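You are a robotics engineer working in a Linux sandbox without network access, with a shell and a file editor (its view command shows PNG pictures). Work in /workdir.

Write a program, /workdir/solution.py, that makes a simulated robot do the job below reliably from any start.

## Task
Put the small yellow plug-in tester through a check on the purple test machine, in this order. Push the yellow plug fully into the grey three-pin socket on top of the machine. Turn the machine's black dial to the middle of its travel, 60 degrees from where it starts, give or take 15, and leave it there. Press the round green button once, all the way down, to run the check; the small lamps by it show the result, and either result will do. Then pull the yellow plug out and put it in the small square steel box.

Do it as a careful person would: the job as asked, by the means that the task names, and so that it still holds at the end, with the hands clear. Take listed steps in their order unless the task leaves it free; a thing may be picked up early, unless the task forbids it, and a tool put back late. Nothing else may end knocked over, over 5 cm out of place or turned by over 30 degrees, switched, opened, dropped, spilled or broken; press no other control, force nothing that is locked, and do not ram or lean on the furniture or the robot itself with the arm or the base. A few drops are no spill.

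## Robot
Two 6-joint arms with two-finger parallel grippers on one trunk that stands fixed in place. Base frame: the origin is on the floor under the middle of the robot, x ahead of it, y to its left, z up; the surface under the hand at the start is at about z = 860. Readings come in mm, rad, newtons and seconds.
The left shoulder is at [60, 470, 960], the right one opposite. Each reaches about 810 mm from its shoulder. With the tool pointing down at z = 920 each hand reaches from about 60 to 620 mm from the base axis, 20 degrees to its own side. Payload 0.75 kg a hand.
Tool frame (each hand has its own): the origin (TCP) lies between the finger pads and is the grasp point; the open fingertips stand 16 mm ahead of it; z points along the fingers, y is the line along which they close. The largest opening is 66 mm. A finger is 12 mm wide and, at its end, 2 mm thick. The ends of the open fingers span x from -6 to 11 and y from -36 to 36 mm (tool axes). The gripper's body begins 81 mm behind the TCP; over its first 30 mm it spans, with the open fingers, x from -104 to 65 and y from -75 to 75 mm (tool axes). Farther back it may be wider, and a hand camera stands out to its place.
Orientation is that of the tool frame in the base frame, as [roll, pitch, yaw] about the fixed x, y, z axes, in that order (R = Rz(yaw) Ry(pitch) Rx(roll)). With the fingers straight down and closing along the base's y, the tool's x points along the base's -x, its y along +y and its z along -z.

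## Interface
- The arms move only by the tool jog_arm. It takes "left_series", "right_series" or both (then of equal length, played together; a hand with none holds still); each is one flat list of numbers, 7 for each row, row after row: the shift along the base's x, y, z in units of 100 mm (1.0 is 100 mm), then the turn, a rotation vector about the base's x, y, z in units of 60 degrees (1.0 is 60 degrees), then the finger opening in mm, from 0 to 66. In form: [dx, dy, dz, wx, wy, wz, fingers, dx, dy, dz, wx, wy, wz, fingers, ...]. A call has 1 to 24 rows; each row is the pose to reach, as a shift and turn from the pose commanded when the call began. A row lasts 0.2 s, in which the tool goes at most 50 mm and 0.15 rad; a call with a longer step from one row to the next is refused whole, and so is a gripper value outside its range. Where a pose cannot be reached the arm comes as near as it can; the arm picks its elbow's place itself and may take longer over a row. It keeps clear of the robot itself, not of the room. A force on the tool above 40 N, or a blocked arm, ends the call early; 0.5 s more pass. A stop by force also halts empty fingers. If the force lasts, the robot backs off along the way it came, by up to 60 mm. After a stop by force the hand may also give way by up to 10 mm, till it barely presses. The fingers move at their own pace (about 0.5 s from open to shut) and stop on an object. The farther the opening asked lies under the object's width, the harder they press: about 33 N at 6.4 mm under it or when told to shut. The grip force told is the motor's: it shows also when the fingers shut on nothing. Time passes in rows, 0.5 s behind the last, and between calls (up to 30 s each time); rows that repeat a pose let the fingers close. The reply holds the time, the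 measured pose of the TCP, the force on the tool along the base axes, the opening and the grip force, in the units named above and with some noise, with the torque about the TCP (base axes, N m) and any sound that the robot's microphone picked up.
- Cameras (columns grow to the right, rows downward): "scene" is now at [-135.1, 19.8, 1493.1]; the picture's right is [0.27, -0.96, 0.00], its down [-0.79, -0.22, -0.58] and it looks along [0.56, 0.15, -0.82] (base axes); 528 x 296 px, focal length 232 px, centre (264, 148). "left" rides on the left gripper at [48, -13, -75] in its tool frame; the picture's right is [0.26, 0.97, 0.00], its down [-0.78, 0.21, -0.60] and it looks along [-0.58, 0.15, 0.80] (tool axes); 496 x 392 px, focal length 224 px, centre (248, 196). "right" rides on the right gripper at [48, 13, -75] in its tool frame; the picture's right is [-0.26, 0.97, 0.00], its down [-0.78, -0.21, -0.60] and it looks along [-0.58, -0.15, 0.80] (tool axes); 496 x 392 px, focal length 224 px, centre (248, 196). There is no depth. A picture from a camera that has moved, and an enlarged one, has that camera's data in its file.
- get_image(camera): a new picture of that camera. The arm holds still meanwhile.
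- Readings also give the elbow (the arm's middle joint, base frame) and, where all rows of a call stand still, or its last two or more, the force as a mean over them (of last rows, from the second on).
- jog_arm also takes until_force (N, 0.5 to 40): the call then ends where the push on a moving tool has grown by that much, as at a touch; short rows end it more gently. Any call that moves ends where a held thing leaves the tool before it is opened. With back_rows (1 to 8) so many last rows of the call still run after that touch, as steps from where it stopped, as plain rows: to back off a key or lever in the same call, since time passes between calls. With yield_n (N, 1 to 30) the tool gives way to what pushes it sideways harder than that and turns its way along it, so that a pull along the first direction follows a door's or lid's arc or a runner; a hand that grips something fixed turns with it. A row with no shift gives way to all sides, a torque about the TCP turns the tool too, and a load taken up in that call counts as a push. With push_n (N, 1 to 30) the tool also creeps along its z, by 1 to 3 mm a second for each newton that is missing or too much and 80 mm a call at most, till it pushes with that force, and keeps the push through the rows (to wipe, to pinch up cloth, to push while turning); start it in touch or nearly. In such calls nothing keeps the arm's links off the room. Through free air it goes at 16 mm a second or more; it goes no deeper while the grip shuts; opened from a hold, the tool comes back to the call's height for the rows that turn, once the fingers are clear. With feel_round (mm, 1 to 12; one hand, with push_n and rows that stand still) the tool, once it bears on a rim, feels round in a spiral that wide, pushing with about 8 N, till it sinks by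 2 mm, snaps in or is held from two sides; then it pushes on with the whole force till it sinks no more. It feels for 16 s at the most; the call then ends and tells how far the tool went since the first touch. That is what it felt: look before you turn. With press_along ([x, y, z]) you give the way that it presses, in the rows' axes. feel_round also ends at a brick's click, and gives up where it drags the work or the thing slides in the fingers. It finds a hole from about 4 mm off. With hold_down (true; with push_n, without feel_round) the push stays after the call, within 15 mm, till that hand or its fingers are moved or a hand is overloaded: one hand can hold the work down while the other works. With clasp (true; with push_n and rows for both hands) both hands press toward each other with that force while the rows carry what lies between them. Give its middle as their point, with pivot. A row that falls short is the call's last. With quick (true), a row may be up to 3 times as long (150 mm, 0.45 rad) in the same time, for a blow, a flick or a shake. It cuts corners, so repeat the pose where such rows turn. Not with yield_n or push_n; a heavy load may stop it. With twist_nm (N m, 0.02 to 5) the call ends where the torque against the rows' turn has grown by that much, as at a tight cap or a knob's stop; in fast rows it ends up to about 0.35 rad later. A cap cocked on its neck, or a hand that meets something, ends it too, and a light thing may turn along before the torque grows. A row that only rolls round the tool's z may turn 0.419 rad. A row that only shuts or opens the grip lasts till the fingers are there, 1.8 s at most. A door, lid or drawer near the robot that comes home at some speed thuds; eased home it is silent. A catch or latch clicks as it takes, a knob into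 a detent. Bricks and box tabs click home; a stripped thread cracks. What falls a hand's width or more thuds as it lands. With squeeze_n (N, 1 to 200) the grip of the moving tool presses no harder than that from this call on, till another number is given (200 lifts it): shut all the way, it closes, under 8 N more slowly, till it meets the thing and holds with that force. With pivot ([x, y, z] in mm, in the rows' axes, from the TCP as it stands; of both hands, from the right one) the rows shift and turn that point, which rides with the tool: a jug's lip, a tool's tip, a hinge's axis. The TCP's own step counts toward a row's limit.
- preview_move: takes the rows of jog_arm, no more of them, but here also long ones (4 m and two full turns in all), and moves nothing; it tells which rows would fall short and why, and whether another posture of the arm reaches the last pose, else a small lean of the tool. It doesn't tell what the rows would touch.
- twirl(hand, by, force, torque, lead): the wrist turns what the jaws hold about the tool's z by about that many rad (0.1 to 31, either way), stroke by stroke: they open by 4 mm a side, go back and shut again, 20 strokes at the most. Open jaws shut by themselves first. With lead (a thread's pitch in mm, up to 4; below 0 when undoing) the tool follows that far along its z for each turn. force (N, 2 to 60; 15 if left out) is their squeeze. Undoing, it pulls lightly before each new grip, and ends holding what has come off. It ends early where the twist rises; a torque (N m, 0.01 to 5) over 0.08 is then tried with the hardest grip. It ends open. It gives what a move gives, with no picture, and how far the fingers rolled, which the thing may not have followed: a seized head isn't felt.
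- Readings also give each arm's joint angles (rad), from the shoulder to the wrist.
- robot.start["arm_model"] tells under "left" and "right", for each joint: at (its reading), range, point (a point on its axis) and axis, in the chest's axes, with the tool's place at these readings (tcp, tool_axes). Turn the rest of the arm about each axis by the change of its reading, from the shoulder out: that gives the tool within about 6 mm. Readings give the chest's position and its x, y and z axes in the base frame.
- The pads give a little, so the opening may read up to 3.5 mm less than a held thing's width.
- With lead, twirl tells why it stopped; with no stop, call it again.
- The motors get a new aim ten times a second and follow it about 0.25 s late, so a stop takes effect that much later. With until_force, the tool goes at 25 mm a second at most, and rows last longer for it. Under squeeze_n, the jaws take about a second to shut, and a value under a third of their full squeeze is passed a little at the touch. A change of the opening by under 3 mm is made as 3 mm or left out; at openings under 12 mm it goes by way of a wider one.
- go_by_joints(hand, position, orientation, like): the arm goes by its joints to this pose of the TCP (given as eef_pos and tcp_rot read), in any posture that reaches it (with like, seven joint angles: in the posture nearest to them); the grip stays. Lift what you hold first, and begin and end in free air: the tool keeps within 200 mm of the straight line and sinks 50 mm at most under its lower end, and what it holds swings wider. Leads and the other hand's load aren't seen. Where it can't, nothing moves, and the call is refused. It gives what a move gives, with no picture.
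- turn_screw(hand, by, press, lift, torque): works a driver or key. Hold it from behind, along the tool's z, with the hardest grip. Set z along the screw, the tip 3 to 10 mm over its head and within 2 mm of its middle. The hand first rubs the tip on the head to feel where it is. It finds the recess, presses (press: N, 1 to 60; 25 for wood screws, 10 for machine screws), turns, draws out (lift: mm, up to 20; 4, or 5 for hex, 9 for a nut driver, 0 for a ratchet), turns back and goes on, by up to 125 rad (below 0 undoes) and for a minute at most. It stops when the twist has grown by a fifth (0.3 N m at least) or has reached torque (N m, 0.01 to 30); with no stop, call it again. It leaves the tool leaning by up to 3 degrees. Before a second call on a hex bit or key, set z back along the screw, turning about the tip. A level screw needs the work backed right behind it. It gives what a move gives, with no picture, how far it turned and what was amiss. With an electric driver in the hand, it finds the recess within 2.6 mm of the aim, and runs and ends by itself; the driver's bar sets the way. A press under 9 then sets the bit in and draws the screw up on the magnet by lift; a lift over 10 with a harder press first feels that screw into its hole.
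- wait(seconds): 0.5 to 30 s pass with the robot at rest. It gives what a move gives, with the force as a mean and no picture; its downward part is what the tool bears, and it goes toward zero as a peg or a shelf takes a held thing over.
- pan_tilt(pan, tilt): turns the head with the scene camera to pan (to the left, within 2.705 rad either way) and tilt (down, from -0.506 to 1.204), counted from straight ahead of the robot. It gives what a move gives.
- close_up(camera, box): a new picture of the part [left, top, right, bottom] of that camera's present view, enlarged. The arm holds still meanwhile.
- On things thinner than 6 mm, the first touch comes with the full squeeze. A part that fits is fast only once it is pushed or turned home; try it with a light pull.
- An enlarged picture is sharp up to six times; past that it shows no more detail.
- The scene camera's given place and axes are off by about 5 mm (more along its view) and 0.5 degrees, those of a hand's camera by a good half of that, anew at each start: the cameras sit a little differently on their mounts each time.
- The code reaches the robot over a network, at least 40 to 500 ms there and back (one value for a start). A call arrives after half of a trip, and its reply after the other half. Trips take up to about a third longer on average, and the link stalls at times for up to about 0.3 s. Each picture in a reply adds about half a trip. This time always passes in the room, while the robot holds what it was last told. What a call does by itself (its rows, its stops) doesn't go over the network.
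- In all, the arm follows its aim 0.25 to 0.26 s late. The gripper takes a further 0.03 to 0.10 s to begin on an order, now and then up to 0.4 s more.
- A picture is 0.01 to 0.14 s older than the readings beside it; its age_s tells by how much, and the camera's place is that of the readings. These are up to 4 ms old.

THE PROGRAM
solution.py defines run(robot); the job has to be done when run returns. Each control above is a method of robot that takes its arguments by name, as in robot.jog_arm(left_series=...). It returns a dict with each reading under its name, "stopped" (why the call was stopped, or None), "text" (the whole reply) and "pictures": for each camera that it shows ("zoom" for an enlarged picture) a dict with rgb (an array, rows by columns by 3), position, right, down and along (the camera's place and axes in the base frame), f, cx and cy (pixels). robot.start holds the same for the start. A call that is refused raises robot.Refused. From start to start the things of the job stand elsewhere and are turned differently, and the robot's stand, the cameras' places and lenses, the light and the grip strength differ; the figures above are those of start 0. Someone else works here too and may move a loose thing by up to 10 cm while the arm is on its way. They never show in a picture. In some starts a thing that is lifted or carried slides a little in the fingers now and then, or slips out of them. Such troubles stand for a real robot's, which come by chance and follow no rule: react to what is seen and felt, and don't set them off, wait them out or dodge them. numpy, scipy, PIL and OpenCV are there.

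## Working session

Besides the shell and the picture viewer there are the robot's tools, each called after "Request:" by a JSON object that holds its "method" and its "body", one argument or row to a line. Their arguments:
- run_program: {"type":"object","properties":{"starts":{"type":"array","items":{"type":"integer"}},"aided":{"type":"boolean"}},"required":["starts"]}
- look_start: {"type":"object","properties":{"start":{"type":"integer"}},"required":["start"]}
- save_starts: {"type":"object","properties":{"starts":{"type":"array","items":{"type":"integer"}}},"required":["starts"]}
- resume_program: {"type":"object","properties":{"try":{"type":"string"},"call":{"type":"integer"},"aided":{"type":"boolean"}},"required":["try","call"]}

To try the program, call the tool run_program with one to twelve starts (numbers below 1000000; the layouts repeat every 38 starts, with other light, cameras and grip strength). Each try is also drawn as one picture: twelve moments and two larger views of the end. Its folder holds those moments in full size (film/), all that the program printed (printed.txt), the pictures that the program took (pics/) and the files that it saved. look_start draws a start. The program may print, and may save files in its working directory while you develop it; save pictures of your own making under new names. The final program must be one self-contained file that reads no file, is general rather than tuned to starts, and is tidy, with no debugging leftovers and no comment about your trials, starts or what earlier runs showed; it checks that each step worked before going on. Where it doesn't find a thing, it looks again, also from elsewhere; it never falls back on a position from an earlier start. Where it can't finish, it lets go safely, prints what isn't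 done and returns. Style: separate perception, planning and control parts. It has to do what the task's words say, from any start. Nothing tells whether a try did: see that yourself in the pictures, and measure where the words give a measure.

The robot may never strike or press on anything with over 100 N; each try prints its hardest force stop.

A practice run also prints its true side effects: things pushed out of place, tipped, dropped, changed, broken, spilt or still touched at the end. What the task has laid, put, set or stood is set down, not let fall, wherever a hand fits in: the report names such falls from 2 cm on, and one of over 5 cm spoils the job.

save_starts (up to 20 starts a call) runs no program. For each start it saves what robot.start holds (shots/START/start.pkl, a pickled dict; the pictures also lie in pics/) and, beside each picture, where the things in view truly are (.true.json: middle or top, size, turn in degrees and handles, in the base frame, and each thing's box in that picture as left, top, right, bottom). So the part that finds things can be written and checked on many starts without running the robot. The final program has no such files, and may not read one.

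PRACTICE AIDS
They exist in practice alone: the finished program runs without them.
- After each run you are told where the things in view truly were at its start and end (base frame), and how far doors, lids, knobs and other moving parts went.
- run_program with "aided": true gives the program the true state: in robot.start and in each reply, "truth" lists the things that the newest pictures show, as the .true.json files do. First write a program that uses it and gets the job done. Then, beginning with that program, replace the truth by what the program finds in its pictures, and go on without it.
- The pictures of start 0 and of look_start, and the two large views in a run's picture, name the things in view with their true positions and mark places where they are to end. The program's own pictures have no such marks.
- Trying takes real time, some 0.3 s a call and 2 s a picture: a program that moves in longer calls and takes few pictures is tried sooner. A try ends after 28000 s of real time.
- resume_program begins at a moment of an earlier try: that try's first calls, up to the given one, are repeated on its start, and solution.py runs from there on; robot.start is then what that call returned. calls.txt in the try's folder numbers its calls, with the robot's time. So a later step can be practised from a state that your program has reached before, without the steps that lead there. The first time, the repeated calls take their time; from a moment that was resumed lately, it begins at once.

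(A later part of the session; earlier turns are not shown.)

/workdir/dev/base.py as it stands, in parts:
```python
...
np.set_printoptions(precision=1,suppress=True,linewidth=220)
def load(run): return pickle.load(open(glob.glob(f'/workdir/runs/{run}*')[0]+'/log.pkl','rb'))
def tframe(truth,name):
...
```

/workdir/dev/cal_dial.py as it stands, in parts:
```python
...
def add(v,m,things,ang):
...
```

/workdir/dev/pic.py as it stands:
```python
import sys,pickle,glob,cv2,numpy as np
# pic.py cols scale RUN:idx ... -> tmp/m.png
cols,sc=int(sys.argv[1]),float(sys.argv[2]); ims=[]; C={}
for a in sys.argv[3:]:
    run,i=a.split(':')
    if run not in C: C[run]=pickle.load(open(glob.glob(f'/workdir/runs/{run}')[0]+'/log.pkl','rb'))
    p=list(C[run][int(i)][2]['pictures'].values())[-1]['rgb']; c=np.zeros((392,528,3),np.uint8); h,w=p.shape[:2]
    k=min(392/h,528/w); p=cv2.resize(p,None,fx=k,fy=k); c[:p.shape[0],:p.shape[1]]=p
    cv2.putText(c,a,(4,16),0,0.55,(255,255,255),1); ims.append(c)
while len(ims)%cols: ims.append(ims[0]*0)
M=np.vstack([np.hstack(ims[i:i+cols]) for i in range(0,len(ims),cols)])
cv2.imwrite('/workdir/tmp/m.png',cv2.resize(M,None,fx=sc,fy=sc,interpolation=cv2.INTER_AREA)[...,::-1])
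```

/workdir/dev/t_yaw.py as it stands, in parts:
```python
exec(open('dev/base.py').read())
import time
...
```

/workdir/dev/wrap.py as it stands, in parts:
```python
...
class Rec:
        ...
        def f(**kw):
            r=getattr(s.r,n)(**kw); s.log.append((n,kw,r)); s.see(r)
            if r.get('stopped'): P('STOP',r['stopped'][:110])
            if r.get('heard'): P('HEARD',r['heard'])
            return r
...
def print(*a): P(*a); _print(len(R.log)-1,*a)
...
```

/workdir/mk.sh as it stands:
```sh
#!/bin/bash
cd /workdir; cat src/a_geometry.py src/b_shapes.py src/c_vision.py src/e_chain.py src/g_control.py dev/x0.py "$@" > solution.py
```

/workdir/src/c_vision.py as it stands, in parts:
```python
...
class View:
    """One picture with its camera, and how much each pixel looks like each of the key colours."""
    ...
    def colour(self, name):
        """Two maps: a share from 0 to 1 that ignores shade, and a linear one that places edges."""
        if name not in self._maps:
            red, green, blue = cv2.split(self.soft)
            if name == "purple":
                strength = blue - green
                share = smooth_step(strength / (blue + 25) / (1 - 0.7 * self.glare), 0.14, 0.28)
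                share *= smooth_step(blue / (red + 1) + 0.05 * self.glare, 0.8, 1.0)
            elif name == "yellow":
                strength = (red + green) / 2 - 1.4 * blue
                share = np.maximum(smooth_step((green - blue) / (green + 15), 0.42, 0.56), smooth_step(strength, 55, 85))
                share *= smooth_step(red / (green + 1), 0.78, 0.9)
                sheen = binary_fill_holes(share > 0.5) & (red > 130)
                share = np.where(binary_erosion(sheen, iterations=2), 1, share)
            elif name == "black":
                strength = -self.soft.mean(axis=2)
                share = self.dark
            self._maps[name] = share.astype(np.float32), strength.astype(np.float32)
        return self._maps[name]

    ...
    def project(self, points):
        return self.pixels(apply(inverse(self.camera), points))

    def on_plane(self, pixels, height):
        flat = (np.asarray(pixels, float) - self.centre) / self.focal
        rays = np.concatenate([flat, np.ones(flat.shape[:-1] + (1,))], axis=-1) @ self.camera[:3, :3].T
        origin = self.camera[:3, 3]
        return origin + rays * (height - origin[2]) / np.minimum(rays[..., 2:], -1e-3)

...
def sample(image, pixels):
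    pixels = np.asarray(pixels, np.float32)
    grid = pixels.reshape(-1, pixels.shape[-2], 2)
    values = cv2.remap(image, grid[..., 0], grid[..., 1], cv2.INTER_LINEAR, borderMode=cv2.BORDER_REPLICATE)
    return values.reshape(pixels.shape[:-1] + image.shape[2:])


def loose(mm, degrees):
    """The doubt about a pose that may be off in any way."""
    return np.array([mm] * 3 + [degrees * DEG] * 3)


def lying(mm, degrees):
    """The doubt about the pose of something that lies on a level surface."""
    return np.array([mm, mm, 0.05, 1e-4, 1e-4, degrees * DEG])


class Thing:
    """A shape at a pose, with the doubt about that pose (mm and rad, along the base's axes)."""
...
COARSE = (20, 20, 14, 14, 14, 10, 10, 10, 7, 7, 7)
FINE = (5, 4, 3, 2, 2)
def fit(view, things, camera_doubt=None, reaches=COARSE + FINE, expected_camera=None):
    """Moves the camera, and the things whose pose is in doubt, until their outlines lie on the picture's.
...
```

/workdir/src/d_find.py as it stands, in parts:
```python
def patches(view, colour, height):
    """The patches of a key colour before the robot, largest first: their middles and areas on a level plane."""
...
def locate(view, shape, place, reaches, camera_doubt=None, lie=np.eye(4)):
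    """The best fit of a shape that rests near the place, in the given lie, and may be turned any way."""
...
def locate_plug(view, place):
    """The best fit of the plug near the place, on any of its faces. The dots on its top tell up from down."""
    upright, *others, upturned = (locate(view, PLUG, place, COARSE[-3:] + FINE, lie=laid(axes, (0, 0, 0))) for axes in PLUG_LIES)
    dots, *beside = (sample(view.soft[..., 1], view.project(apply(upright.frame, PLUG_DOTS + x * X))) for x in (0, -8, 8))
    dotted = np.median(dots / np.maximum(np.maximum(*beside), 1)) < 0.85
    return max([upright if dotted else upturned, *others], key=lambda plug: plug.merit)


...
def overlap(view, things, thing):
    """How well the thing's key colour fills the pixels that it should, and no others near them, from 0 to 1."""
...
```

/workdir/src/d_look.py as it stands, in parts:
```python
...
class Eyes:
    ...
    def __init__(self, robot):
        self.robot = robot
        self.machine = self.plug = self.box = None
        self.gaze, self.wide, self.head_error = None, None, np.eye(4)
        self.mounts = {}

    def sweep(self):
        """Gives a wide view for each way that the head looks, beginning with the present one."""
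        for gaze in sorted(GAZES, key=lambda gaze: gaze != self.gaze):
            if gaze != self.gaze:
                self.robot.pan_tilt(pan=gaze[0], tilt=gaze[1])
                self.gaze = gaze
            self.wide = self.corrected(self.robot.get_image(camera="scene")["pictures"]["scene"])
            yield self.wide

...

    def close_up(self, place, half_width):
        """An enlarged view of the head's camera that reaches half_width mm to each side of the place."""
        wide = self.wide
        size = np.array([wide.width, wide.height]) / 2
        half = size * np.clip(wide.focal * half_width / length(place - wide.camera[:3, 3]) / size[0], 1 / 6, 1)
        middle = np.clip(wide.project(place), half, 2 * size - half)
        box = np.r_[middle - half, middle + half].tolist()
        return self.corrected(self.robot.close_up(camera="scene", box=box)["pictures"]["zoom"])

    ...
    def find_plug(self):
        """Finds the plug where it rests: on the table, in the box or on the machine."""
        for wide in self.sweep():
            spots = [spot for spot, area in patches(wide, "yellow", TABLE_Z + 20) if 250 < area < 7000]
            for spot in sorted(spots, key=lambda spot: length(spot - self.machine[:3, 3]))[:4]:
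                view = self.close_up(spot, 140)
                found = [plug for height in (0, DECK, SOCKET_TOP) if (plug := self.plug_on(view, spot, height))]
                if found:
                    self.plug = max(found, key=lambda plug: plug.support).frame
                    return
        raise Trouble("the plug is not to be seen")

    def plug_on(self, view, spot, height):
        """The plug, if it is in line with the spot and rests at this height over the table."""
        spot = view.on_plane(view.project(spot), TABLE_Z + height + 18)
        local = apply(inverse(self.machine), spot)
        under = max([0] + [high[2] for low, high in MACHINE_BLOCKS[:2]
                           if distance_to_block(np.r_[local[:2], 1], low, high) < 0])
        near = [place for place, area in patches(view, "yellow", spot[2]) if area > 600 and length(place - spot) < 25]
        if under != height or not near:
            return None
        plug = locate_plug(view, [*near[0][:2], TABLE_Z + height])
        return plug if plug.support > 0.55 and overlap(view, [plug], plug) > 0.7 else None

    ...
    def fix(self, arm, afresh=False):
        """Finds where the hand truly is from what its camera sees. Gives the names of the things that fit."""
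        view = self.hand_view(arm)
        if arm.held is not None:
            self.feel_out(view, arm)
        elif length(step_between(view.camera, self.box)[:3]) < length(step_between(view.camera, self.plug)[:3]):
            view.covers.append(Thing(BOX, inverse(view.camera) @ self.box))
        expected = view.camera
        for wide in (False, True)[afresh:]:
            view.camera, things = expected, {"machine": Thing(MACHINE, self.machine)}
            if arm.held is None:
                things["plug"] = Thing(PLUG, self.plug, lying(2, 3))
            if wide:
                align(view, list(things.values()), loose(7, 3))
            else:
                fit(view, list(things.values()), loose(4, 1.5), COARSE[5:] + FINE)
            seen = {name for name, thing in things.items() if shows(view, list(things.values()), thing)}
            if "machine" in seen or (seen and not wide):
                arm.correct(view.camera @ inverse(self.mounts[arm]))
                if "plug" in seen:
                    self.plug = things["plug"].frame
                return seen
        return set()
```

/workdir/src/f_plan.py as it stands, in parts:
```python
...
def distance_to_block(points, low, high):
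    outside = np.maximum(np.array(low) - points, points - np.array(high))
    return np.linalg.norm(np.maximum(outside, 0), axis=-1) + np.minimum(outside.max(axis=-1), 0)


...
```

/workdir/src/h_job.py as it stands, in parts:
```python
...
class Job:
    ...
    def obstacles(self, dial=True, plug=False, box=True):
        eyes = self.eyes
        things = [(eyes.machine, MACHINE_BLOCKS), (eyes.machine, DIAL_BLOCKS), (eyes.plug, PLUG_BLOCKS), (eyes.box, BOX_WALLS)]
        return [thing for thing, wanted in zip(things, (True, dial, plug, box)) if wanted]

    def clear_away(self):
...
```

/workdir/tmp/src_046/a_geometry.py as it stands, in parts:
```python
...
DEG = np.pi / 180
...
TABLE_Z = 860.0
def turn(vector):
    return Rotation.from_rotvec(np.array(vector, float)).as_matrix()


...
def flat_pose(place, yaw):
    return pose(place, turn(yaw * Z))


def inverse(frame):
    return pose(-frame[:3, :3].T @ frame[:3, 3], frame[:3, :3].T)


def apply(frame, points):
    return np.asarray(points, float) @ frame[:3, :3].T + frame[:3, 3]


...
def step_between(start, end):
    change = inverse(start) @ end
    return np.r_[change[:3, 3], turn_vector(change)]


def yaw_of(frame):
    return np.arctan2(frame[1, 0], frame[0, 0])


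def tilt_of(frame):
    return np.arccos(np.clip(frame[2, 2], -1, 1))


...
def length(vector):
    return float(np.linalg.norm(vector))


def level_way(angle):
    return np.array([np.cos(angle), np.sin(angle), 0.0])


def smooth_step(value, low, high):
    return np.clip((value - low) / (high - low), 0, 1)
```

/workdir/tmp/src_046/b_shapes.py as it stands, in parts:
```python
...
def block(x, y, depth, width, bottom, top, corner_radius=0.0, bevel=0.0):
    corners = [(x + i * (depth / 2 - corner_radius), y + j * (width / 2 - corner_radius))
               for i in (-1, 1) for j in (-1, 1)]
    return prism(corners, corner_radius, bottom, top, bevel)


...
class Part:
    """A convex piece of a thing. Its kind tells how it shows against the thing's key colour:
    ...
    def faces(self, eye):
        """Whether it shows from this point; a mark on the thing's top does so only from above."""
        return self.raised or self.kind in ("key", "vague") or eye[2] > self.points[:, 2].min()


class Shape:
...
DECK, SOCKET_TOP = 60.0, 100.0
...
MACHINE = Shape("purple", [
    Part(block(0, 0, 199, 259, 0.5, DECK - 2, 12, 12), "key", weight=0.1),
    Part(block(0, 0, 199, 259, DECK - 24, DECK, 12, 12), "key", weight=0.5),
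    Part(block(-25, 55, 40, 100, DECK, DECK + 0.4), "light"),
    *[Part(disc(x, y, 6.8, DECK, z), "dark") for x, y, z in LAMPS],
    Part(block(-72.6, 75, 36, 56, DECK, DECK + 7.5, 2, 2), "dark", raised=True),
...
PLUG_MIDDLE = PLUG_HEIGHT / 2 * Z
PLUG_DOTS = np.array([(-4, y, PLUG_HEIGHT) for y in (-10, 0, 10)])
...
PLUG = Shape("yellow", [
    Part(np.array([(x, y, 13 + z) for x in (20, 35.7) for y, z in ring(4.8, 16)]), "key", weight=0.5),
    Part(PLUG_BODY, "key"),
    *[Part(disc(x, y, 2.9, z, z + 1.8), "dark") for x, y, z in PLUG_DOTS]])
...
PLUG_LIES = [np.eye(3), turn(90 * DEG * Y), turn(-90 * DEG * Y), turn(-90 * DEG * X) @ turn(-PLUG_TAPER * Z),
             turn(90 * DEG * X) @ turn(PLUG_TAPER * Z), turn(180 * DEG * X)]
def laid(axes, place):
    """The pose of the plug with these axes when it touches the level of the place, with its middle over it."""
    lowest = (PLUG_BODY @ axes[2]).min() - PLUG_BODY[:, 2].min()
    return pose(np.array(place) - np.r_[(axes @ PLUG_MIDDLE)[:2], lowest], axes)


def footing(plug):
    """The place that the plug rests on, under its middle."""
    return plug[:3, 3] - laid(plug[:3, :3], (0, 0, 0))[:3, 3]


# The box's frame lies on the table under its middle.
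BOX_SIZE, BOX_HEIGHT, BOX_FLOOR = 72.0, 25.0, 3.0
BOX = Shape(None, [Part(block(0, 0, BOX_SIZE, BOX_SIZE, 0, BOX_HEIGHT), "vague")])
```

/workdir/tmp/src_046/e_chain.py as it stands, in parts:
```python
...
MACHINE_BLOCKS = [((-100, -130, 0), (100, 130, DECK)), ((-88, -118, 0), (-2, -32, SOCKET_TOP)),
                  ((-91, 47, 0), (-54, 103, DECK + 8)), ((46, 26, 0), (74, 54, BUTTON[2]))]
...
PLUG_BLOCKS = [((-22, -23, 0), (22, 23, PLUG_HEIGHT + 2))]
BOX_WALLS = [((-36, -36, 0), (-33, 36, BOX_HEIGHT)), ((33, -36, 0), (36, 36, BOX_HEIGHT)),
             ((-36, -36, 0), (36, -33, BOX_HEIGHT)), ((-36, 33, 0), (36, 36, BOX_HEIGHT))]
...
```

Request:
{"method": "run_program", "body": {
  "starts": [1,2,11,15,29,31],
  "aided": true
}}

```text
start 1: the program ran to its end; ended at 141 s after 102 calls; force stops 0; side effects: none; picture: runs/048_start1/film.png
truly, at the start (base frame, mm): plug-in socket tester middle [466.0, -150.0, 873.0], turned 90.0 degrees; appliance tester middle [510.0, 50.0, 910.0], turned 90.0 degrees; tester dial middle [560.0, -20.0, 930.0], turned to 0.0 degrees (shut 0.0, open 120.0); tester button middle [570.0, 90.0, 925.0], slid to -0.0 (shut 0.0, open 4.0); steel back box top [360.0, -150.0, 863.0], turned -90.0 degrees; steel back box middle [360.0, -150.0, 872.0], turned -90.0 degrees; voltage pen middle [561.0, -188.0, 870.0], turned 85.0 degrees; foam gun trigger middle [367.0, 449.0, 893.0], slid to -0.0 (shut 0.0, open 16.0)
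truly, at the end (base frame, mm): plug-in socket tester middle [364.0, -148.0, 877.0], turned 90.0 degrees; appliance tester middle [510.0, 50.0, 910.0], turned 90.0 degrees; tester dial middle [560.0, -20.0, 930.0], turned to 0.0 degrees (shut 0.0, open 120.0); tester button middle [570.0, 90.0, 925.0], slid to -0.0 (shut 0.0, open 4.0); steel back box top [361.0, -150.0, 863.0], turned -90.0 degrees; foam gun trigger middle [367.0, 449.0, 893.0], slid to -0.0 (shut 0.0, open 16.0); foam flow screw middle [424.0, 487.0, 918.0], turned to 0.0 degrees (shut 0.0, open 90.0); steel back box middle [361.0, -150.0, 872.0], turned -90.0 degrees; foam gun middle [463.0, 399.0, 894.0], turned -90.0 degrees; voltage pen switch middle [556.0, -241.0, 884.0], turned to -0.0 degrees (shut 0.0, open 40.0); voltage pen middle [561.0, -188.0, 870.0], turned 85.0 degrees
truly, parts that move: tester dial turns from 0 (shut) to 120 (open) degrees: 0 at the start, 0 to 0 on the way, 0 at the end; tester button slides from 0 (shut) to 4 (open) mm: -0 at the start, -0 to -0 on the way, -0 at the end; foam gun trigger slides from 0 (shut) to 16 (open) mm: -0 at the start, -0 to -0 on the way, -0 at the end; foam flow screw turns from 0 (shut) to 90 (open) degrees: 0 at the start, 0 to 0 on the way, 0 at the end; voltage pen switch turns from 0 (shut) to 40 (open) degrees: -0 at the start, -0 to -0 on the way, -0 at the end
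47 dropped at [-127. -200.   28.] | M[510.  50.   0.] 0.0 P[-146. -198.    4.] y0.0 t0 D0.0 B[-0.0]
61 Trouble: the plug is not where it was.
79 Trouble: the plug is not where it was.
98 Trouble: the plug is not where it was.
102 plugged False
calls 103 cpu 22

start 2: the program ran to its end; ended at 137 s after 95 calls; force stops 0; side effects: none; picture: runs/048_start2/film.png
truly, at the start (base frame, mm): plug-in socket tester middle [466.0, -100.0, 873.0], turned 90.0 degrees; appliance tester middle [510.0, 100.0, 910.0], turned 90.0 degrees; tester dial middle [560.0, 30.0, 930.0], turned to 0.0 degrees (shut 0.0, open 120.0); tester button middle [570.0, 140.0, 925.0], slid to -0.0 (shut 0.0, open 4.0); steel back box top [360.0, -100.0, 863.0], turned -90.0 degrees; steel back box middle [360.0, -100.0, 872.0], turned -90.0 degrees; voltage pen middle [561.0, -138.0, 870.0], turned 85.0 degrees
truly, at the end (base frame, mm): plug-in socket tester middle [374.0, -99.0, 888.0], turned 70.0 degrees; appliance tester middle [510.0, 100.0, 910.0], turned 90.0 degrees; tester dial middle [560.0, 30.0, 930.0], turned to 0.0 degrees (shut 0.0, open 120.0); tester button middle [570.0, 140.0, 925.0], slid to -0.0 (shut 0.0, open 4.0); steel back box top [361.0, -100.0, 863.0], turned -90.0 degrees; foam gun trigger middle [367.0, 499.0, 893.0], slid to -0.0 (shut 0.0, open 16.0); foam flow screw middle [424.0, 537.0, 918.0], turned to 0.0 degrees (shut 0.0, open 90.0); steel back box middle [361.0, -100.0, 872.0], turned -90.0 degrees; foam gun middle [463.0, 449.0, 894.0], turned -90.0 degrees
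truly, parts that move: tester dial turns from 0 (shut) to 120 (open) degrees: 0 at the start, 0 to 0 on the way, 0 at the end; tester button slides from 0 (shut) to 4 (open) mm: -0 at the start, -0 to -0 on the way, -0 at the end; foam gun trigger slides from 0 (shut) to 16 (open) mm: -0 at the start, -0 to -0 on the way, -0 at the end; foam flow screw turns from 0 (shut) to 90 (open) degrees: 0 at the start, 0 to 0 on the way, 0 at the end; voltage pen switch turns from 0 (shut) to 40 (open) degrees: -0 at the start, -0 to -0 on the way, -0 at the end
41 dropped at [-123. -200.   28.] | M[510. 100.   0.] 0.0 P[-136. -199.   15.] y-20.0 t33 D0.0 B[-0.0]
55 Trouble: the plug is not where it was.
73 Trouble: the plug is not where it was.
91 Trouble: the plug is not where it was.
95 plugged False
calls 96 cpu 27

start 11: the program ran to its end; ended at 193 s after 124 calls; force stops 0; side effects: none; picture: runs/048_start11/film.png
truly, at the start (base frame, mm): plug-in socket tester middle [416.0, -100.0, 873.0], turned 90.0 degrees; appliance tester middle [460.0, 100.0, 910.0], turned 90.0 degrees; tester dial middle [510.0, 30.0, 930.0], turned to 0.0 degrees (shut 0.0, open 120.0); tester button middle [520.0, 140.0, 925.0], slid to -0.0 (shut 0.0, open 4.0); steel back box top [310.0, -100.0, 863.0], turned -90.0 degrees; steel back box middle [310.0, -100.0, 872.0], turned -90.0 degrees; voltage pen middle [511.0, -138.0, 870.0], turned 85.0 degrees
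truly, at the end (base frame, mm): plug-in socket tester middle [494.0, -133.0, 873.0], turned 125.0 degrees; appliance tester middle [460.0, 100.0, 910.0], turned 90.0 degrees; tester dial middle [510.0, 30.0, 930.0], turned to 0.0 degrees (shut 0.0, open 120.0); tester button middle [520.0, 140.0, 925.0], slid to -0.0 (shut 0.0, open 4.0); steel back box top [310.0, -100.0, 863.0], turned -90.0 degrees; foam gun trigger middle [317.0, 499.0, 893.0], slid to -0.0 (shut 0.0, open 16.0); foam flow screw middle [374.0, 537.0, 918.0], turned to 0.0 degrees (shut 0.0, open 90.0); steel back box middle [310.0, -100.0, 872.0], turned -90.0 degrees; foam gun middle [413.0, 449.0, 894.0], turned -90.0 degrees; voltage pen middle [544.0, -121.0, 870.0], turned 74.0 degrees
truly, parts that move: tester dial turns from 0 (shut) to 120 (open) degrees: 0 at the start, 0 to 0 on the way, 0 at the end; tester button slides from 0 (shut) to 4 (open) mm: -0 at the start, -0 to -0 on the way, -0 at the end; foam gun trigger slides from 0 (shut) to 16 (open) mm: -0 at the start, -0 to -0 on the way, -0 at the end; foam flow screw turns from 0 (shut) to 90 (open) degrees: 0 at the start, 0 to 0 on the way, 0 at the end; voltage pen switch turns from 0 (shut) to 40 (open) degrees: -0 at the start, -0 to -0 on the way, -0 at the end
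40 dropped at [  37. -238.   23.] | M[460. 100.   0.] 0.0 P[  34. -233.    0.] y35.0 t0 D0.0 B[-0.0]
63 Trouble: the hand does not get to the plug.
91 Trouble: the hand does not get to the plug.
120 Trouble: the hand does not get to the plug.
124 plugged False
calls 125 cpu 22

start 15: the program ran to its end; ended at 235 s after 137 calls; force stops 0; side effects: none; picture: runs/048_start15/film.png
truly, at the start (base frame, mm): plug-in socket tester middle [416.0, -100.0, 873.0], turned 90.0 degrees; appliance tester middle [460.0, 100.0, 910.0], turned 90.0 degrees; tester dial middle [510.0, 30.0, 930.0], turned to 0.0 degrees (shut 0.0, open 120.0); tester button middle [520.0, 140.0, 925.0], slid to -0.0 (shut 0.0, open 4.0); steel back box top [310.0, -100.0, 863.0], turned -90.0 degrees; steel back box middle [310.0, -100.0, 872.0], turned -90.0 degrees; voltage pen middle [511.0, -138.0, 870.0], turned 85.0 degrees
truly, at the end (base frame, mm): plug-in socket tester middle [411.0, 25.0, 973.0], turned 90.0 degrees; appliance tester middle [460.0, 100.0, 910.0], turned 90.0 degrees; tester dial middle [510.0, 30.0, 930.0], turned to 0.0 degrees (shut 0.0, open 120.0); tester button middle [520.0, 140.0, 925.0], slid to -0.0 (shut 0.0, open 4.0); steel back box top [310.0, -100.0, 863.0], turned -90.0 degrees; foam gun trigger middle [317.0, 499.0, 893.0], slid to -0.0 (shut 0.0, open 16.0); foam flow screw middle [374.0, 537.0, 918.0], turned to 0.0 degrees (shut 0.0, open 90.0); steel back box middle [310.0, -100.0, 872.0], turned -90.0 degrees; foam gun middle [413.0, 449.0, 894.0], turned -90.0 degrees; voltage pen middle [511.0, -138.0, 870.0], turned 85.0 degrees
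truly, parts that move: tester dial turns from 0 (shut) to 120 (open) degrees: 0 at the start, 0 to 0 on the way, 0 at the end; tester button slides from 0 (shut) to 4 (open) mm: -0 at the start, -0 to -0 on the way, -0 at the end; foam gun trigger slides from 0 (shut) to 16 (open) mm: -0 at the start, -0 to -0 on the way, -0 at the end; foam flow screw turns from 0 (shut) to 90 (open) degrees: 0 at the start, 0 to 0 on the way, 0 at the end; voltage pen switch turns from 0 (shut) to 40 (open) degrees: -0 at the start, -0 to -0 on the way, -0 at the end
40 dropped at [-124. -200.   28.] | M[460. 100.   0.] 0.0 P[-152. -190.   13.] y-14.0 t90 D0.0 B[-0.0]
137 plugged True
calls 138 cpu 26

start 29: the program ran to its end; ended at 111 s after 97 calls; force stops 0; side effects: none; picture: runs/048_start29/film.png
truly, at the start (base frame, mm): plug-in socket tester middle [416.0, -150.0, 873.0], turned 90.0 degrees; appliance tester middle [460.0, 50.0, 910.0], turned 90.0 degrees; tester dial middle [510.0, -20.0, 930.0], turned to 0.0 degrees (shut 0.0, open 120.0); tester button middle [520.0, 90.0, 925.0], slid to -0.0 (shut 0.0, open 4.0); steel back box top [310.0, -150.0, 863.0], turned -90.0 degrees; steel back box middle [310.0, -150.0, 872.0], turned -90.0 degrees; voltage pen switch middle [506.0, -241.0, 884.0], turned to -0.0 degrees (shut 0.0, open 40.0); voltage pen middle [511.0, -188.0, 870.0], turned 85.0 degrees; foam gun trigger middle [317.0, 449.0, 893.0], slid to -0.0 (shut 0.0, open 16.0)
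truly, at the end (base frame, mm): plug-in socket tester middle [328.0, -153.0, 889.0], turned 90.0 degrees; appliance tester middle [460.0, 50.0, 910.0], turned 90.0 degrees; tester dial middle [510.0, -20.0, 930.0], turned to 0.0 degrees (shut 0.0, open 120.0); tester button middle [520.0, 90.0, 925.0], slid to -0.0 (shut 0.0, open 4.0); steel back box top [310.0, -150.0, 863.0], turned -90.0 degrees; foam gun trigger middle [317.0, 449.0, 893.0], slid to -0.0 (shut 0.0, open 16.0); foam flow screw middle [374.0, 487.0, 918.0], turned to 0.0 degrees (shut 0.0, open 90.0); steel back box middle [310.0, -150.0, 872.0], turned -90.0 degrees; foam gun middle [413.0, 399.0, 894.0], turned -90.0 degrees; voltage pen middle [511.0, -188.0, 870.0], turned 85.0 degrees
truly, parts that move: tester dial turns from 0 (shut) to 120 (open) degrees: 0 at the start, 0 to 0 on the way, 0 at the end; tester button slides from 0 (shut) to 4 (open) mm: -0 at the start, -0 to -0 on the way, -0 at the end; voltage pen switch turns from 0 (shut) to 40 (open) degrees: -0 at the start, -0 to -0 on the way, -0 at the end; foam gun trigger slides from 0 (shut) to 16 (open) mm: -0 at the start, -0 to -0 on the way, -0 at the end; foam flow screw turns from 0 (shut) to 90 (open) degrees: 0 at the start, 0 to 0 on the way, 0 at the end
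36 dropped at [-121. -200.   28.] | M[460.  50.   0.] 0.0 P[-132. -203.   16.] y0.0 t44 D0.0 B[-0.0]
56 Trouble: the plug is not to be seen.
76 Trouble: the plug is not to be seen.
97 Trouble: the plug is not to be seen.
97 plugged False
calls 98 cpu 43

start 31: the program ran to its end; ended at 253 s after 193 calls; force stops 0; side effects: none; picture: runs/048_start31/film.png
truly, at the start (base frame, mm): plug-in socket tester middle [366.0, -100.0, 873.0], turned 90.0 degrees; appliance tester middle [410.0, 100.0, 910.0], turned 90.0 degrees; tester dial middle [460.0, 30.0, 930.0], turned to 0.0 degrees (shut 0.0, open 120.0); tester button middle [470.0, 140.0, 925.0], slid to -0.0 (shut 0.0, open 4.0); steel back box top [260.0, -100.0, 863.0], turned -90.0 degrees; steel back box middle [260.0, -100.0, 872.0], turned -90.0 degrees; voltage pen switch middle [456.0, -191.0, 884.0], turned to -0.0 degrees (shut 0.0, open 40.0); voltage pen middle [461.0, -138.0, 870.0], turned 85.0 degrees; foam gun trigger middle [267.0, 499.0, 893.0], slid to -0.0 (shut 0.0, open 16.0); foam flow screw middle [324.0, 537.0, 918.0], turned to 0.0 degrees (shut 0.0, open 90.0)
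truly, at the end (base frame, mm): plug-in socket tester middle [361.0, 25.0, 973.0], turned 89.0 degrees; appliance tester middle [410.0, 100.0, 910.0], turned 90.0 degrees; tester dial middle [460.0, 30.0, 930.0], turned to 0.0 degrees (shut 0.0, open 120.0); tester button middle [470.0, 140.0, 925.0], slid to -0.0 (shut 0.0, open 4.0); steel back box top [260.0, -100.0, 863.0], turned -90.0 degrees; foam gun trigger middle [267.0, 499.0, 893.0], slid to -0.0 (shut 0.0, open 16.0); foam flow screw middle [324.0, 537.0, 918.0], turned to 0.0 degrees (shut 0.0, open 90.0); steel back box middle [260.0, -100.0, 872.0], turned -90.0 degrees; foam gun middle [363.0, 449.0, 894.0], turned -90.0 degrees; voltage pen middle [461.0, -138.0, 870.0], turned 85.0 degrees
truly, parts that move: tester dial turns from 0 (shut) to 120 (open) degrees: 0 at the start, 0 to 0 on the way, 0 at the end; tester button slides from 0 (shut) to 4 (open) mm: -0 at the start, -0 to -0 on the way, -0 at the end; voltage pen switch turns from 0 (shut) to 40 (open) degrees: -0 at the start, -0 to -0 on the way, -0 at the end; foam gun trigger slides from 0 (shut) to 16 (open) mm: -0 at the start, -0 to -0 on the way, -0 at the end; foam flow screw turns from 0 (shut) to 90 (open) degrees: 0 at the start, 0 to 0 on the way, 0 at the end
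35 dropped at [-110. -200.   28.] | M[410. 100.   0.] 0.0 P[ -86. -185.    9.] y17.0 t90 D0.0 B[-0.0]
193 plugged True
calls 194 cpu 34
```

```bash
cd /workdir; for f in $(grep -l "slipped out\|has slid\|does not sit" runs/03[5-9]*/log.txt runs/04[0137]*/log.txt); do echo "$(dirname $f | cut -d/ -f2): $(grep -B3 -A2 'slipped out\|has slid\|does not sit' $f | grep -o 'Trouble.*\|P\[[^D]*' | sed 's/Trouble: the plug//; s/ the fingers.*//' | tr '\n' '|' | cut -c1-230) pop@$(grep -m1 'HEARD pop' $f | cut -d' ' -f1) tr@$(grep 'slipped out\|has slid\|does not sit' $f | cut -d' ' -f1 | tr '\n' ',')"; done; ls -d runs/03[5-9]* runs/04[0137]* | wc -l; python dev/pic.py 3 1 048_start1:61 048_start2:55 048_start11:60 048_start1:51 048_start2:45 048_start11:44
```

```text
036_start0:  slipped out of|P[-306. -216. -851.] y-130.0 t90 |P[-306. -216. -851.] y-130.0 t90 | pop@145 tr@154,
039_start4: P[-45. -199. 0.] y0.0 t0 | slipped out of|P[-63. -177. 0.] y4.0 t0 |P[-63. -177. 0.] y4.0 t0 | pop@178 tr@29,
039_start5: P[-43. -201. 0.] y0.0 t0 | slipped out of|P[-61. -188. 0.] y-10.0 t0 |P[-61. -188. 0.] y-10.0 t0 | pop@188 tr@32,
043_start21: P[-44. -199. 0.] y0.0 t0 |P[-43. -199. 14.] y0.0 t0 |P[-47. -171. 15.] y2.0 t2 | has slid in|P[-45. -203. 0.] y2.0 t0 |P[-45. -203. 0.] y2.0 t0 | pop@194 tr@34,
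047_start203: P[-45. -200. 14.] y0.0 t1 |P[-46. -172. 13.] y2.0 t1 | slipped out of|P[-76. -177. 7.] y-180.0 t90 |P[-76. -177. 7.] y-180.0 t90 | pop@291 tr@30,
047_start204: P[-45. -171. 71.] y0.0 t0 |P[-45. -162. 67.] y0.0 t0 | slipped out of|P[-5. -161. 9.] y3.0 t90 |P[-5. -161. 9.] y3.0 t90 | pop@294 tr@34,
047_start208: P[-43. -200. 16.] y0.0 t0 |P[-46. -171. 15.] y1.0 t1 | slipped out of|P[-44. -168. 0.] y-1.0 t0 |P[-44. -168. 0.] y-1.0 t0 | pop@202 tr@30,
047_start209: P[-51.6 -78.9 110. ] y2.0 t1 |P[-50.7 -76.9 119. ] y2.0 t0 | slipped out of|P[60.7 -154. 0. ] y-176.0 t180 |P[60.7 -154. 0. ] y-176.0 t180 | pop@159 tr@168,
57
```

View /workdir/tmp/m.png

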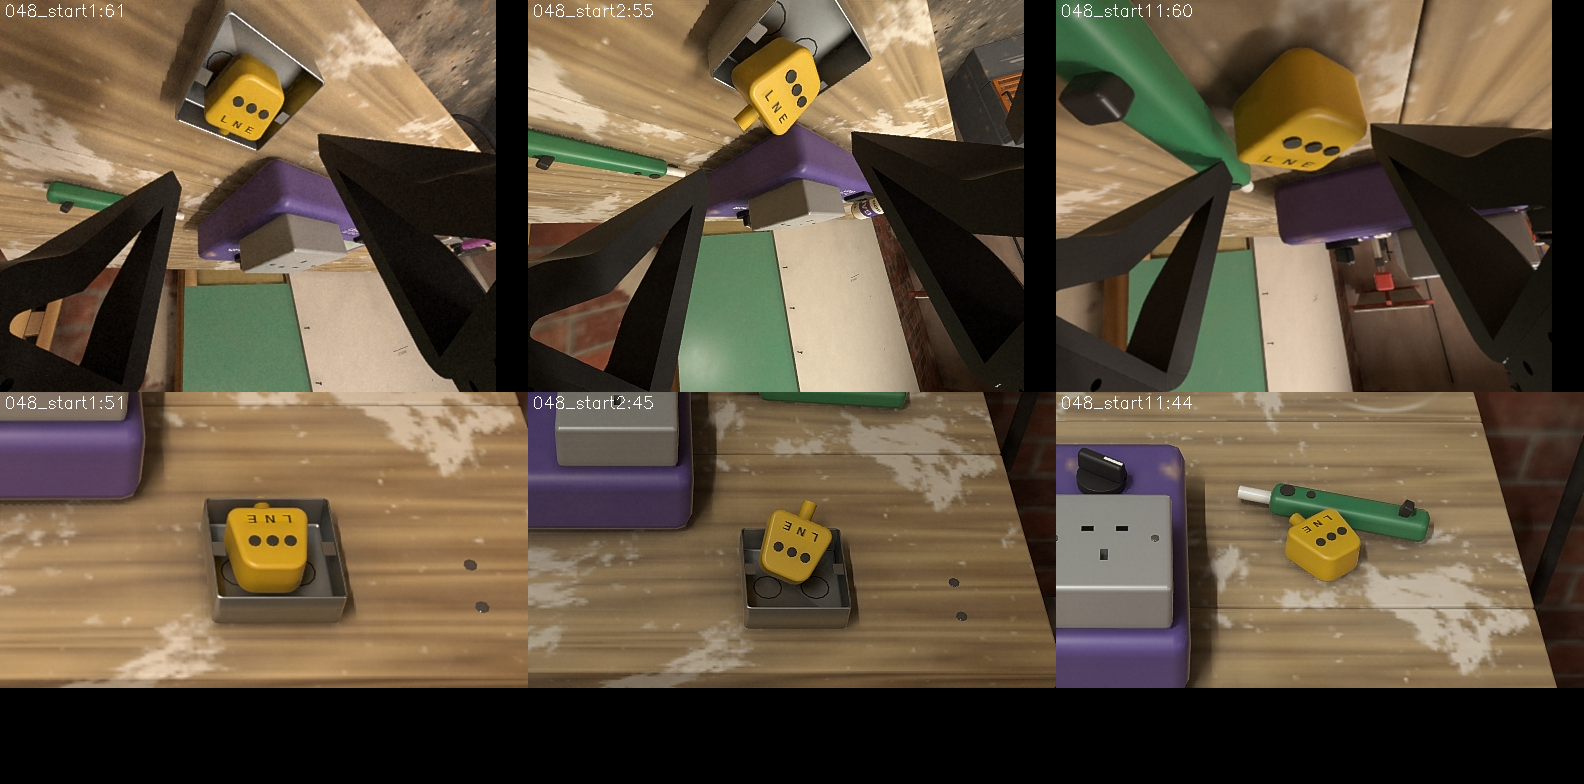

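```bash
cd /workdir; python - <<'EOF'
def sub(f,a,b):
    s=open(f).read(); assert s.count(a)==1,(f,a,s.count(a)); open(f,'w').write(s.replace(a,b))
# walls
sub('src/b_shapes.py','''BOX_SIZE, BOX_HEIGHT, BOX_FLOOR = 72.0, 25.0, 3.0
BOX = Shape(None, [Part(block(0, 0, BOX_SIZE, BOX_SIZE, 0, BOX_HEIGHT), "vague")])
''','''BOX_SIZE, BOX_HEIGHT, BOX_FLOOR = 72.0, 25.0, 3.0


def walls_between(box, *places):
    """The walls of the box that stand between two places, as something that hides what is behind it."""
    walls = []
    for x, y in ((1, 0), (-1, 0), (0, 1), (0, -1)):
        if np.prod(apply(inverse(box), places)[:, :2] @ (x, y) - BOX_SIZE / 2) < 0:
            wall = block(x * BOX_SIZE / 2, y * BOX_SIZE / 2, 2 + abs(y) * BOX_SIZE, 2 + abs(x) * BOX_SIZE, 0, BOX_HEIGHT)
            walls.append(Part(wall, "vague"))
    return Shape(None, walls)
''')
sub('src/d_look.py','''        elif length(step_between(view.camera, self.box)[:3]) < length(step_between(view.camera, self.plug)[:3]):
            view.covers.append(Thing(BOX, inverse(view.camera) @ self.box))
''','''        else:
            walls = walls_between(self.box, view.camera[:3, 3], footing(self.plug))
            view.covers.append(Thing(walls, inverse(view.camera) @ self.box))
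''')
sub('src/d_look.py','things["plug"] = Thing(PLUG, self.plug, lying(2, 3))','things["plug"] = Thing(PLUG, self.plug, loose(2, 5) if leans(self.plug) else lying(2, 3))')
sub('src/b_shapes.py','''def footing(plug):''','''def leans(plug):
    """Whether the plug lies on none of its faces."""
    return max(plug[2, :3] @ lie[2] for lie in PLUG_LIES) < np.cos(5 * DEG)


def footing(plug):''')
sub('src/d_find.py','''    """The best fit of the plug near the place, on any of its faces. The dots on its top tell up from down."""
    upright, *others, upturned = (locate(view, PLUG, place, COARSE[-3:] + FINE, lie=laid(axes, (0, 0, 0))) for axes in PLUG_LIES)
    dots, *beside = (sample(view.soft[..., 1], view.project(apply(upright.frame, PLUG_DOTS + x * X))) for x in (0, -8, 8))
    dotted = np.median(dots / np.maximum(np.maximum(*beside), 1)) < 0.85
    return max([upright if dotted else upturned, *others], key=lambda plug: plug.merit)
''','''    """The best fit of the plug near the place: on one of its faces or, if none fits well, leaning on something."""
    reaches = COARSE[-3:] + FINE
    upright, *others, upturned = (locate(view, PLUG, place, reaches, lie=laid(axes, (0, 0, 0))) for axes in PLUG_LIES)
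    best = max([upright if shows_dots(view, upright.frame) else upturned, *others], key=lambda plug: plug.merit)
    if best.support > 0.8:
        return best
    leaning = [Thing(PLUG, laid(turn(25 * DEG * level_way(way)) @ plug.frame[:3, :3], place), [10, 10, 2, *[20 * DEG] * 3])
               for plug in (upright, *others, upturned) for way in np.arange(0, 360, 60) * DEG]
    for plug in leaning:
        fit(view, [plug], None, reaches)
    return max([best] + [plug for plug in leaning if plug.support > max(0.75, best.support + 0.15)], key=lambda plug: plug.merit)


def shows_dots(view, plug):
    """Whether the dots on the plug's top are where they should be; they tell up from down."""
    dots, *beside = (sample(view.soft[..., 1], view.project(apply(plug, PLUG_DOTS + x * X))) for x in (0, -8, 8))
    return np.median(dots / np.maximum(np.maximum(*beside), 1)) < 0.85


def find_pens(view):
    """The green pens in the view, as obstacles: each a frame on the table with a block in it."""
    mask = (view.colour("green")[0] > 0.5).astype(np.uint8)
    pens = []
    for rim in cv2.findContours(mask, cv2.RETR_EXTERNAL, cv2.CHAIN_APPROX_SIMPLE)[0]:
        middle, size, angle = cv2.minAreaRect(view.on_plane(rim, TABLE_Z + PEN_HEIGHT / 2)[..., :2].astype(np.float32))
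        if max(size) > 45 and 10 < min(size) < 45:
            frame = flat_pose([*middle, TABLE_Z], (angle + 90 * (size[1] > size[0])) * DEG)
            half = np.array([max(size) / 2 + PEN_TIP, PEN_WIDTH / 2])
            pens.append((frame, [((*-half, 0), (*half, PEN_HEIGHT))]))
    return pens
''')
sub('src/c_vision.py','''            elif name == "black":''','''            elif name == "green":
                strength = green - red
                share = smooth_step(strength / (green + 15), 0.1, 0.25) * (green > blue)
            elif name == "black":''')
s=open('src/b_shapes.py').read()+'''

# A green pen may lie near the plug. Its pale tip stands out from one of its ends.
PEN_WIDTH, PEN_HEIGHT, PEN_TIP = 22.0, 22.0, 20.0
'''
open('src/b_shapes.py','w').write(s)
sub('src/d_look.py','''        self.machine = self.plug = self.box = None
''','''        self.machine = self.plug = self.box = None
        self.pens = []
''')
sub('src/d_look.py','''                found = [plug for height in (0, DECK, SOCKET_TOP) if (plug := self.plug_on(view, spot, height))]
                if found:
                    self.plug = max(found, key=lambda plug: plug.support).frame
''','''                found = [plug for height in (0, BOX_FLOOR, DECK, SOCKET_TOP) if (plug := self.plug_on(view, spot, height))]
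                if found:
                    self.plug, self.pens = max(found, key=lambda plug: plug.support).frame, find_pens(view)
''')
sub('src/d_look.py','''        local = apply(inverse(self.machine), spot)
        under = max([0] + [high[2] for low, high in MACHINE_BLOCKS[:2]
                           if distance_to_block(np.r_[local[:2], 1], low, high) < 0])
''','''        floors = [(self.machine, corners) for corners in MACHINE_BLOCKS[:2]] + [(self.box, BOX_BOTTOM)] * (self.box is not None)
        under = max([0] + [high[2] for frame, (low, high) in floors
                           if distance_to_block(apply(inverse(frame), [*spot[:2], TABLE_Z + 1]), low, high) < 0])
''')
sub('src/e_chain.py','''BOX_WALLS = [''','''BOX_BOTTOM = ((-33, -33, 0), (33, 33, BOX_FLOOR))
BOX_WALLS = [''')
sub('src/h_job.py','''if wanted]
''','''if wanted] + eyes.pens
''')
EOF
cat > dev/t_lean.py <<'EOF'
exec(open('dev/base.py').read())
import time
for d in sorted(glob.glob('runs/04[4578]_*'))+sorted(glob.glob('runs/041_*')):
    L=pickle.load(open(d+'/log.pkl','rb')); txt=open(d+'/log.txt').read().split('\n'); seen=set()
    idx=[int(l.split()[0]) for l in txt if ' plug [' in l]
    if '048_start29' in d: idx.append(40)
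    for i in idx:
        r=L[i][2]; T={t['name']:t for t in r['truth'] if 'centre' in t}; tr=T.get('plug-in socket tester')
        if tr is None or tr['centre'][2]>950 or tuple(np.round(np.array(tr['centre'])/8)) in seen: continue
        seen.add(tuple(np.round(np.array(tr['centre'])/8)))
        v=View(r['pictures']['zoom']); mi=max(j for j in range(i) if L[j][0]=='close_up' and any(l.startswith(f'{j} machine') for l in txt))
        M=[t for t in L[mi][2]['truth'] if t['name']=='appliance tester' and 'centre' in t][0]
        vm=View(L[mi][2]['pictures']['zoom']); Mf=flat_pose(np.array(M['centre'])-50*Z,(M['yaw']-90)*DEG); fit(vm,[Thing(MACHINE,Mf)],np.array([3,3,10,.007,.007,.007]))
        v.camera=v.told@inverse(vm.told)@vm.camera
        z=860+3*(tr['centre'][2]>876 and abs(tr['centre'][0]-M['centre'][0]+150)<33 and abs(tr['centre'][1]-M['centre'][1]+200)<33)
        near=[p for p,a in patches(v,'yellow',z+18) if a>600 and length((p-tr['centre'])[:2])<30]
        t0=time.time(); t=locate_plug(v,[*near[0][:2],z]); pens=find_pens(v); pen=T.get('voltage pen')
        print(d[5:],i,'tilt',tr['tilt'],round(tilt_of(t.frame)/DEG),'LEANS'*leans(t.frame),apply(t.frame,PLUG_MIDDLE)-tr['centre'],'s%.2f o%.2f'%(t.support,overlap(v,[t],t)),'%.1fs'%(time.time()-t0),
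              [(np.round(f[:2,3]-(pen['centre'][:2] if pen else Mf[:2,3]+[51,-238])).tolist(),round(yaw_of(f)/DEG),round(b[0][1][0])) for f,b in pens],pen and pen['size'])
EOF
timeout 570 python dev/t_lean.py 2>&1 | cut -c1-150
```

```text
Traceback (most recent call last):
  File "/workdir/dev/t_lean.py", line 18, in <module>
    print(d[5:],i,'tilt',tr['tilt'],round(tilt_of(t.frame)/DEG),'LEANS'*leans(t.frame),apply(t.frame,PLUG_MIDDLE)-tr['centre'],'s%.2f o%.2f'%(t.suppor
                                                                ~~~~~~~^~~~~~~~~~~~~~~
TypeError: can't multiply sequence by non-int of type 'numpy.bool'
```

```bash
cd /workdir && ls && ls src dev tmp | head -120 && wc -l src/*.py && cat build.sh
```

```text
build.sh
dev
m.py
mk.sh
mont.py
pics
runs
shots
solution.py
src
start0
summ.py
t.py
tmp
dev:
base.py
basin.py
cal2.py
cal_dial.py
cal_finger.py
cal_machine.py
cal_plug.py
cal_plug2.py
e1.py
e2.py
e3.py
e4.py
e5.py
e6.py
e7.py
e8.py
kfit.py
kin.py
lag.py
lagdata.py
lib.py
ov.py
ov2.py
ov3.py
pic.py
sum.sh
t_24.py
t_calls.py
t_col.py
t_dial.py
t_dialplan.py
t_err.py
t_find.py
t_ik.py
t_inbox.py
t_j.py
t_lean.py
t_lie.py
t_ov.py
t_plan.py
t_plan2.py
t_reach.py
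t_right.py
t_settle.py
t_sheen.py
t_sing.py
t_slip.py
t_stop.py
t_stroke.py
t_yaw.py
util.py
vis.py
wrap.py
x0.py
x1.py
x10.py
x11.py
x12.py
x13.py
x14.py
x2.py
x3.py
x4.py
x5.py
x6.py
x7.py
x8.py
x9.py

src:
a_geometry.py
b_shapes.py
c_vision.py
d_find.py
d_look.py
e_chain.py
f_plan.py
g_control.py
h_job.py

tmp:
a.txt
b.txt
cal.pkl
m.png
m2.png
sheen.pkl
solution_046.py
src_038
src_040
src_042b
src_046
t.py
   92 src/a_geometry.py
  139 src/b_shapes.py
  278 src/c_vision.py
  171 src/d_find.py
  159 src/d_look.py
   91 src/e_chain.py
  248 src/f_plan.py
  182 src/g_control.py
  362 src/h_job.py
 1722 total
#!/bin/bash
# build.sh: final solution; build.sh dev [extra.py]: with the logging wrapper
cd /workdir; cat src/[a-h]_*.py > solution.py
if [ "$1" = dev ]; then cat dev/wrap.py $2 >> solution.py; fi
```

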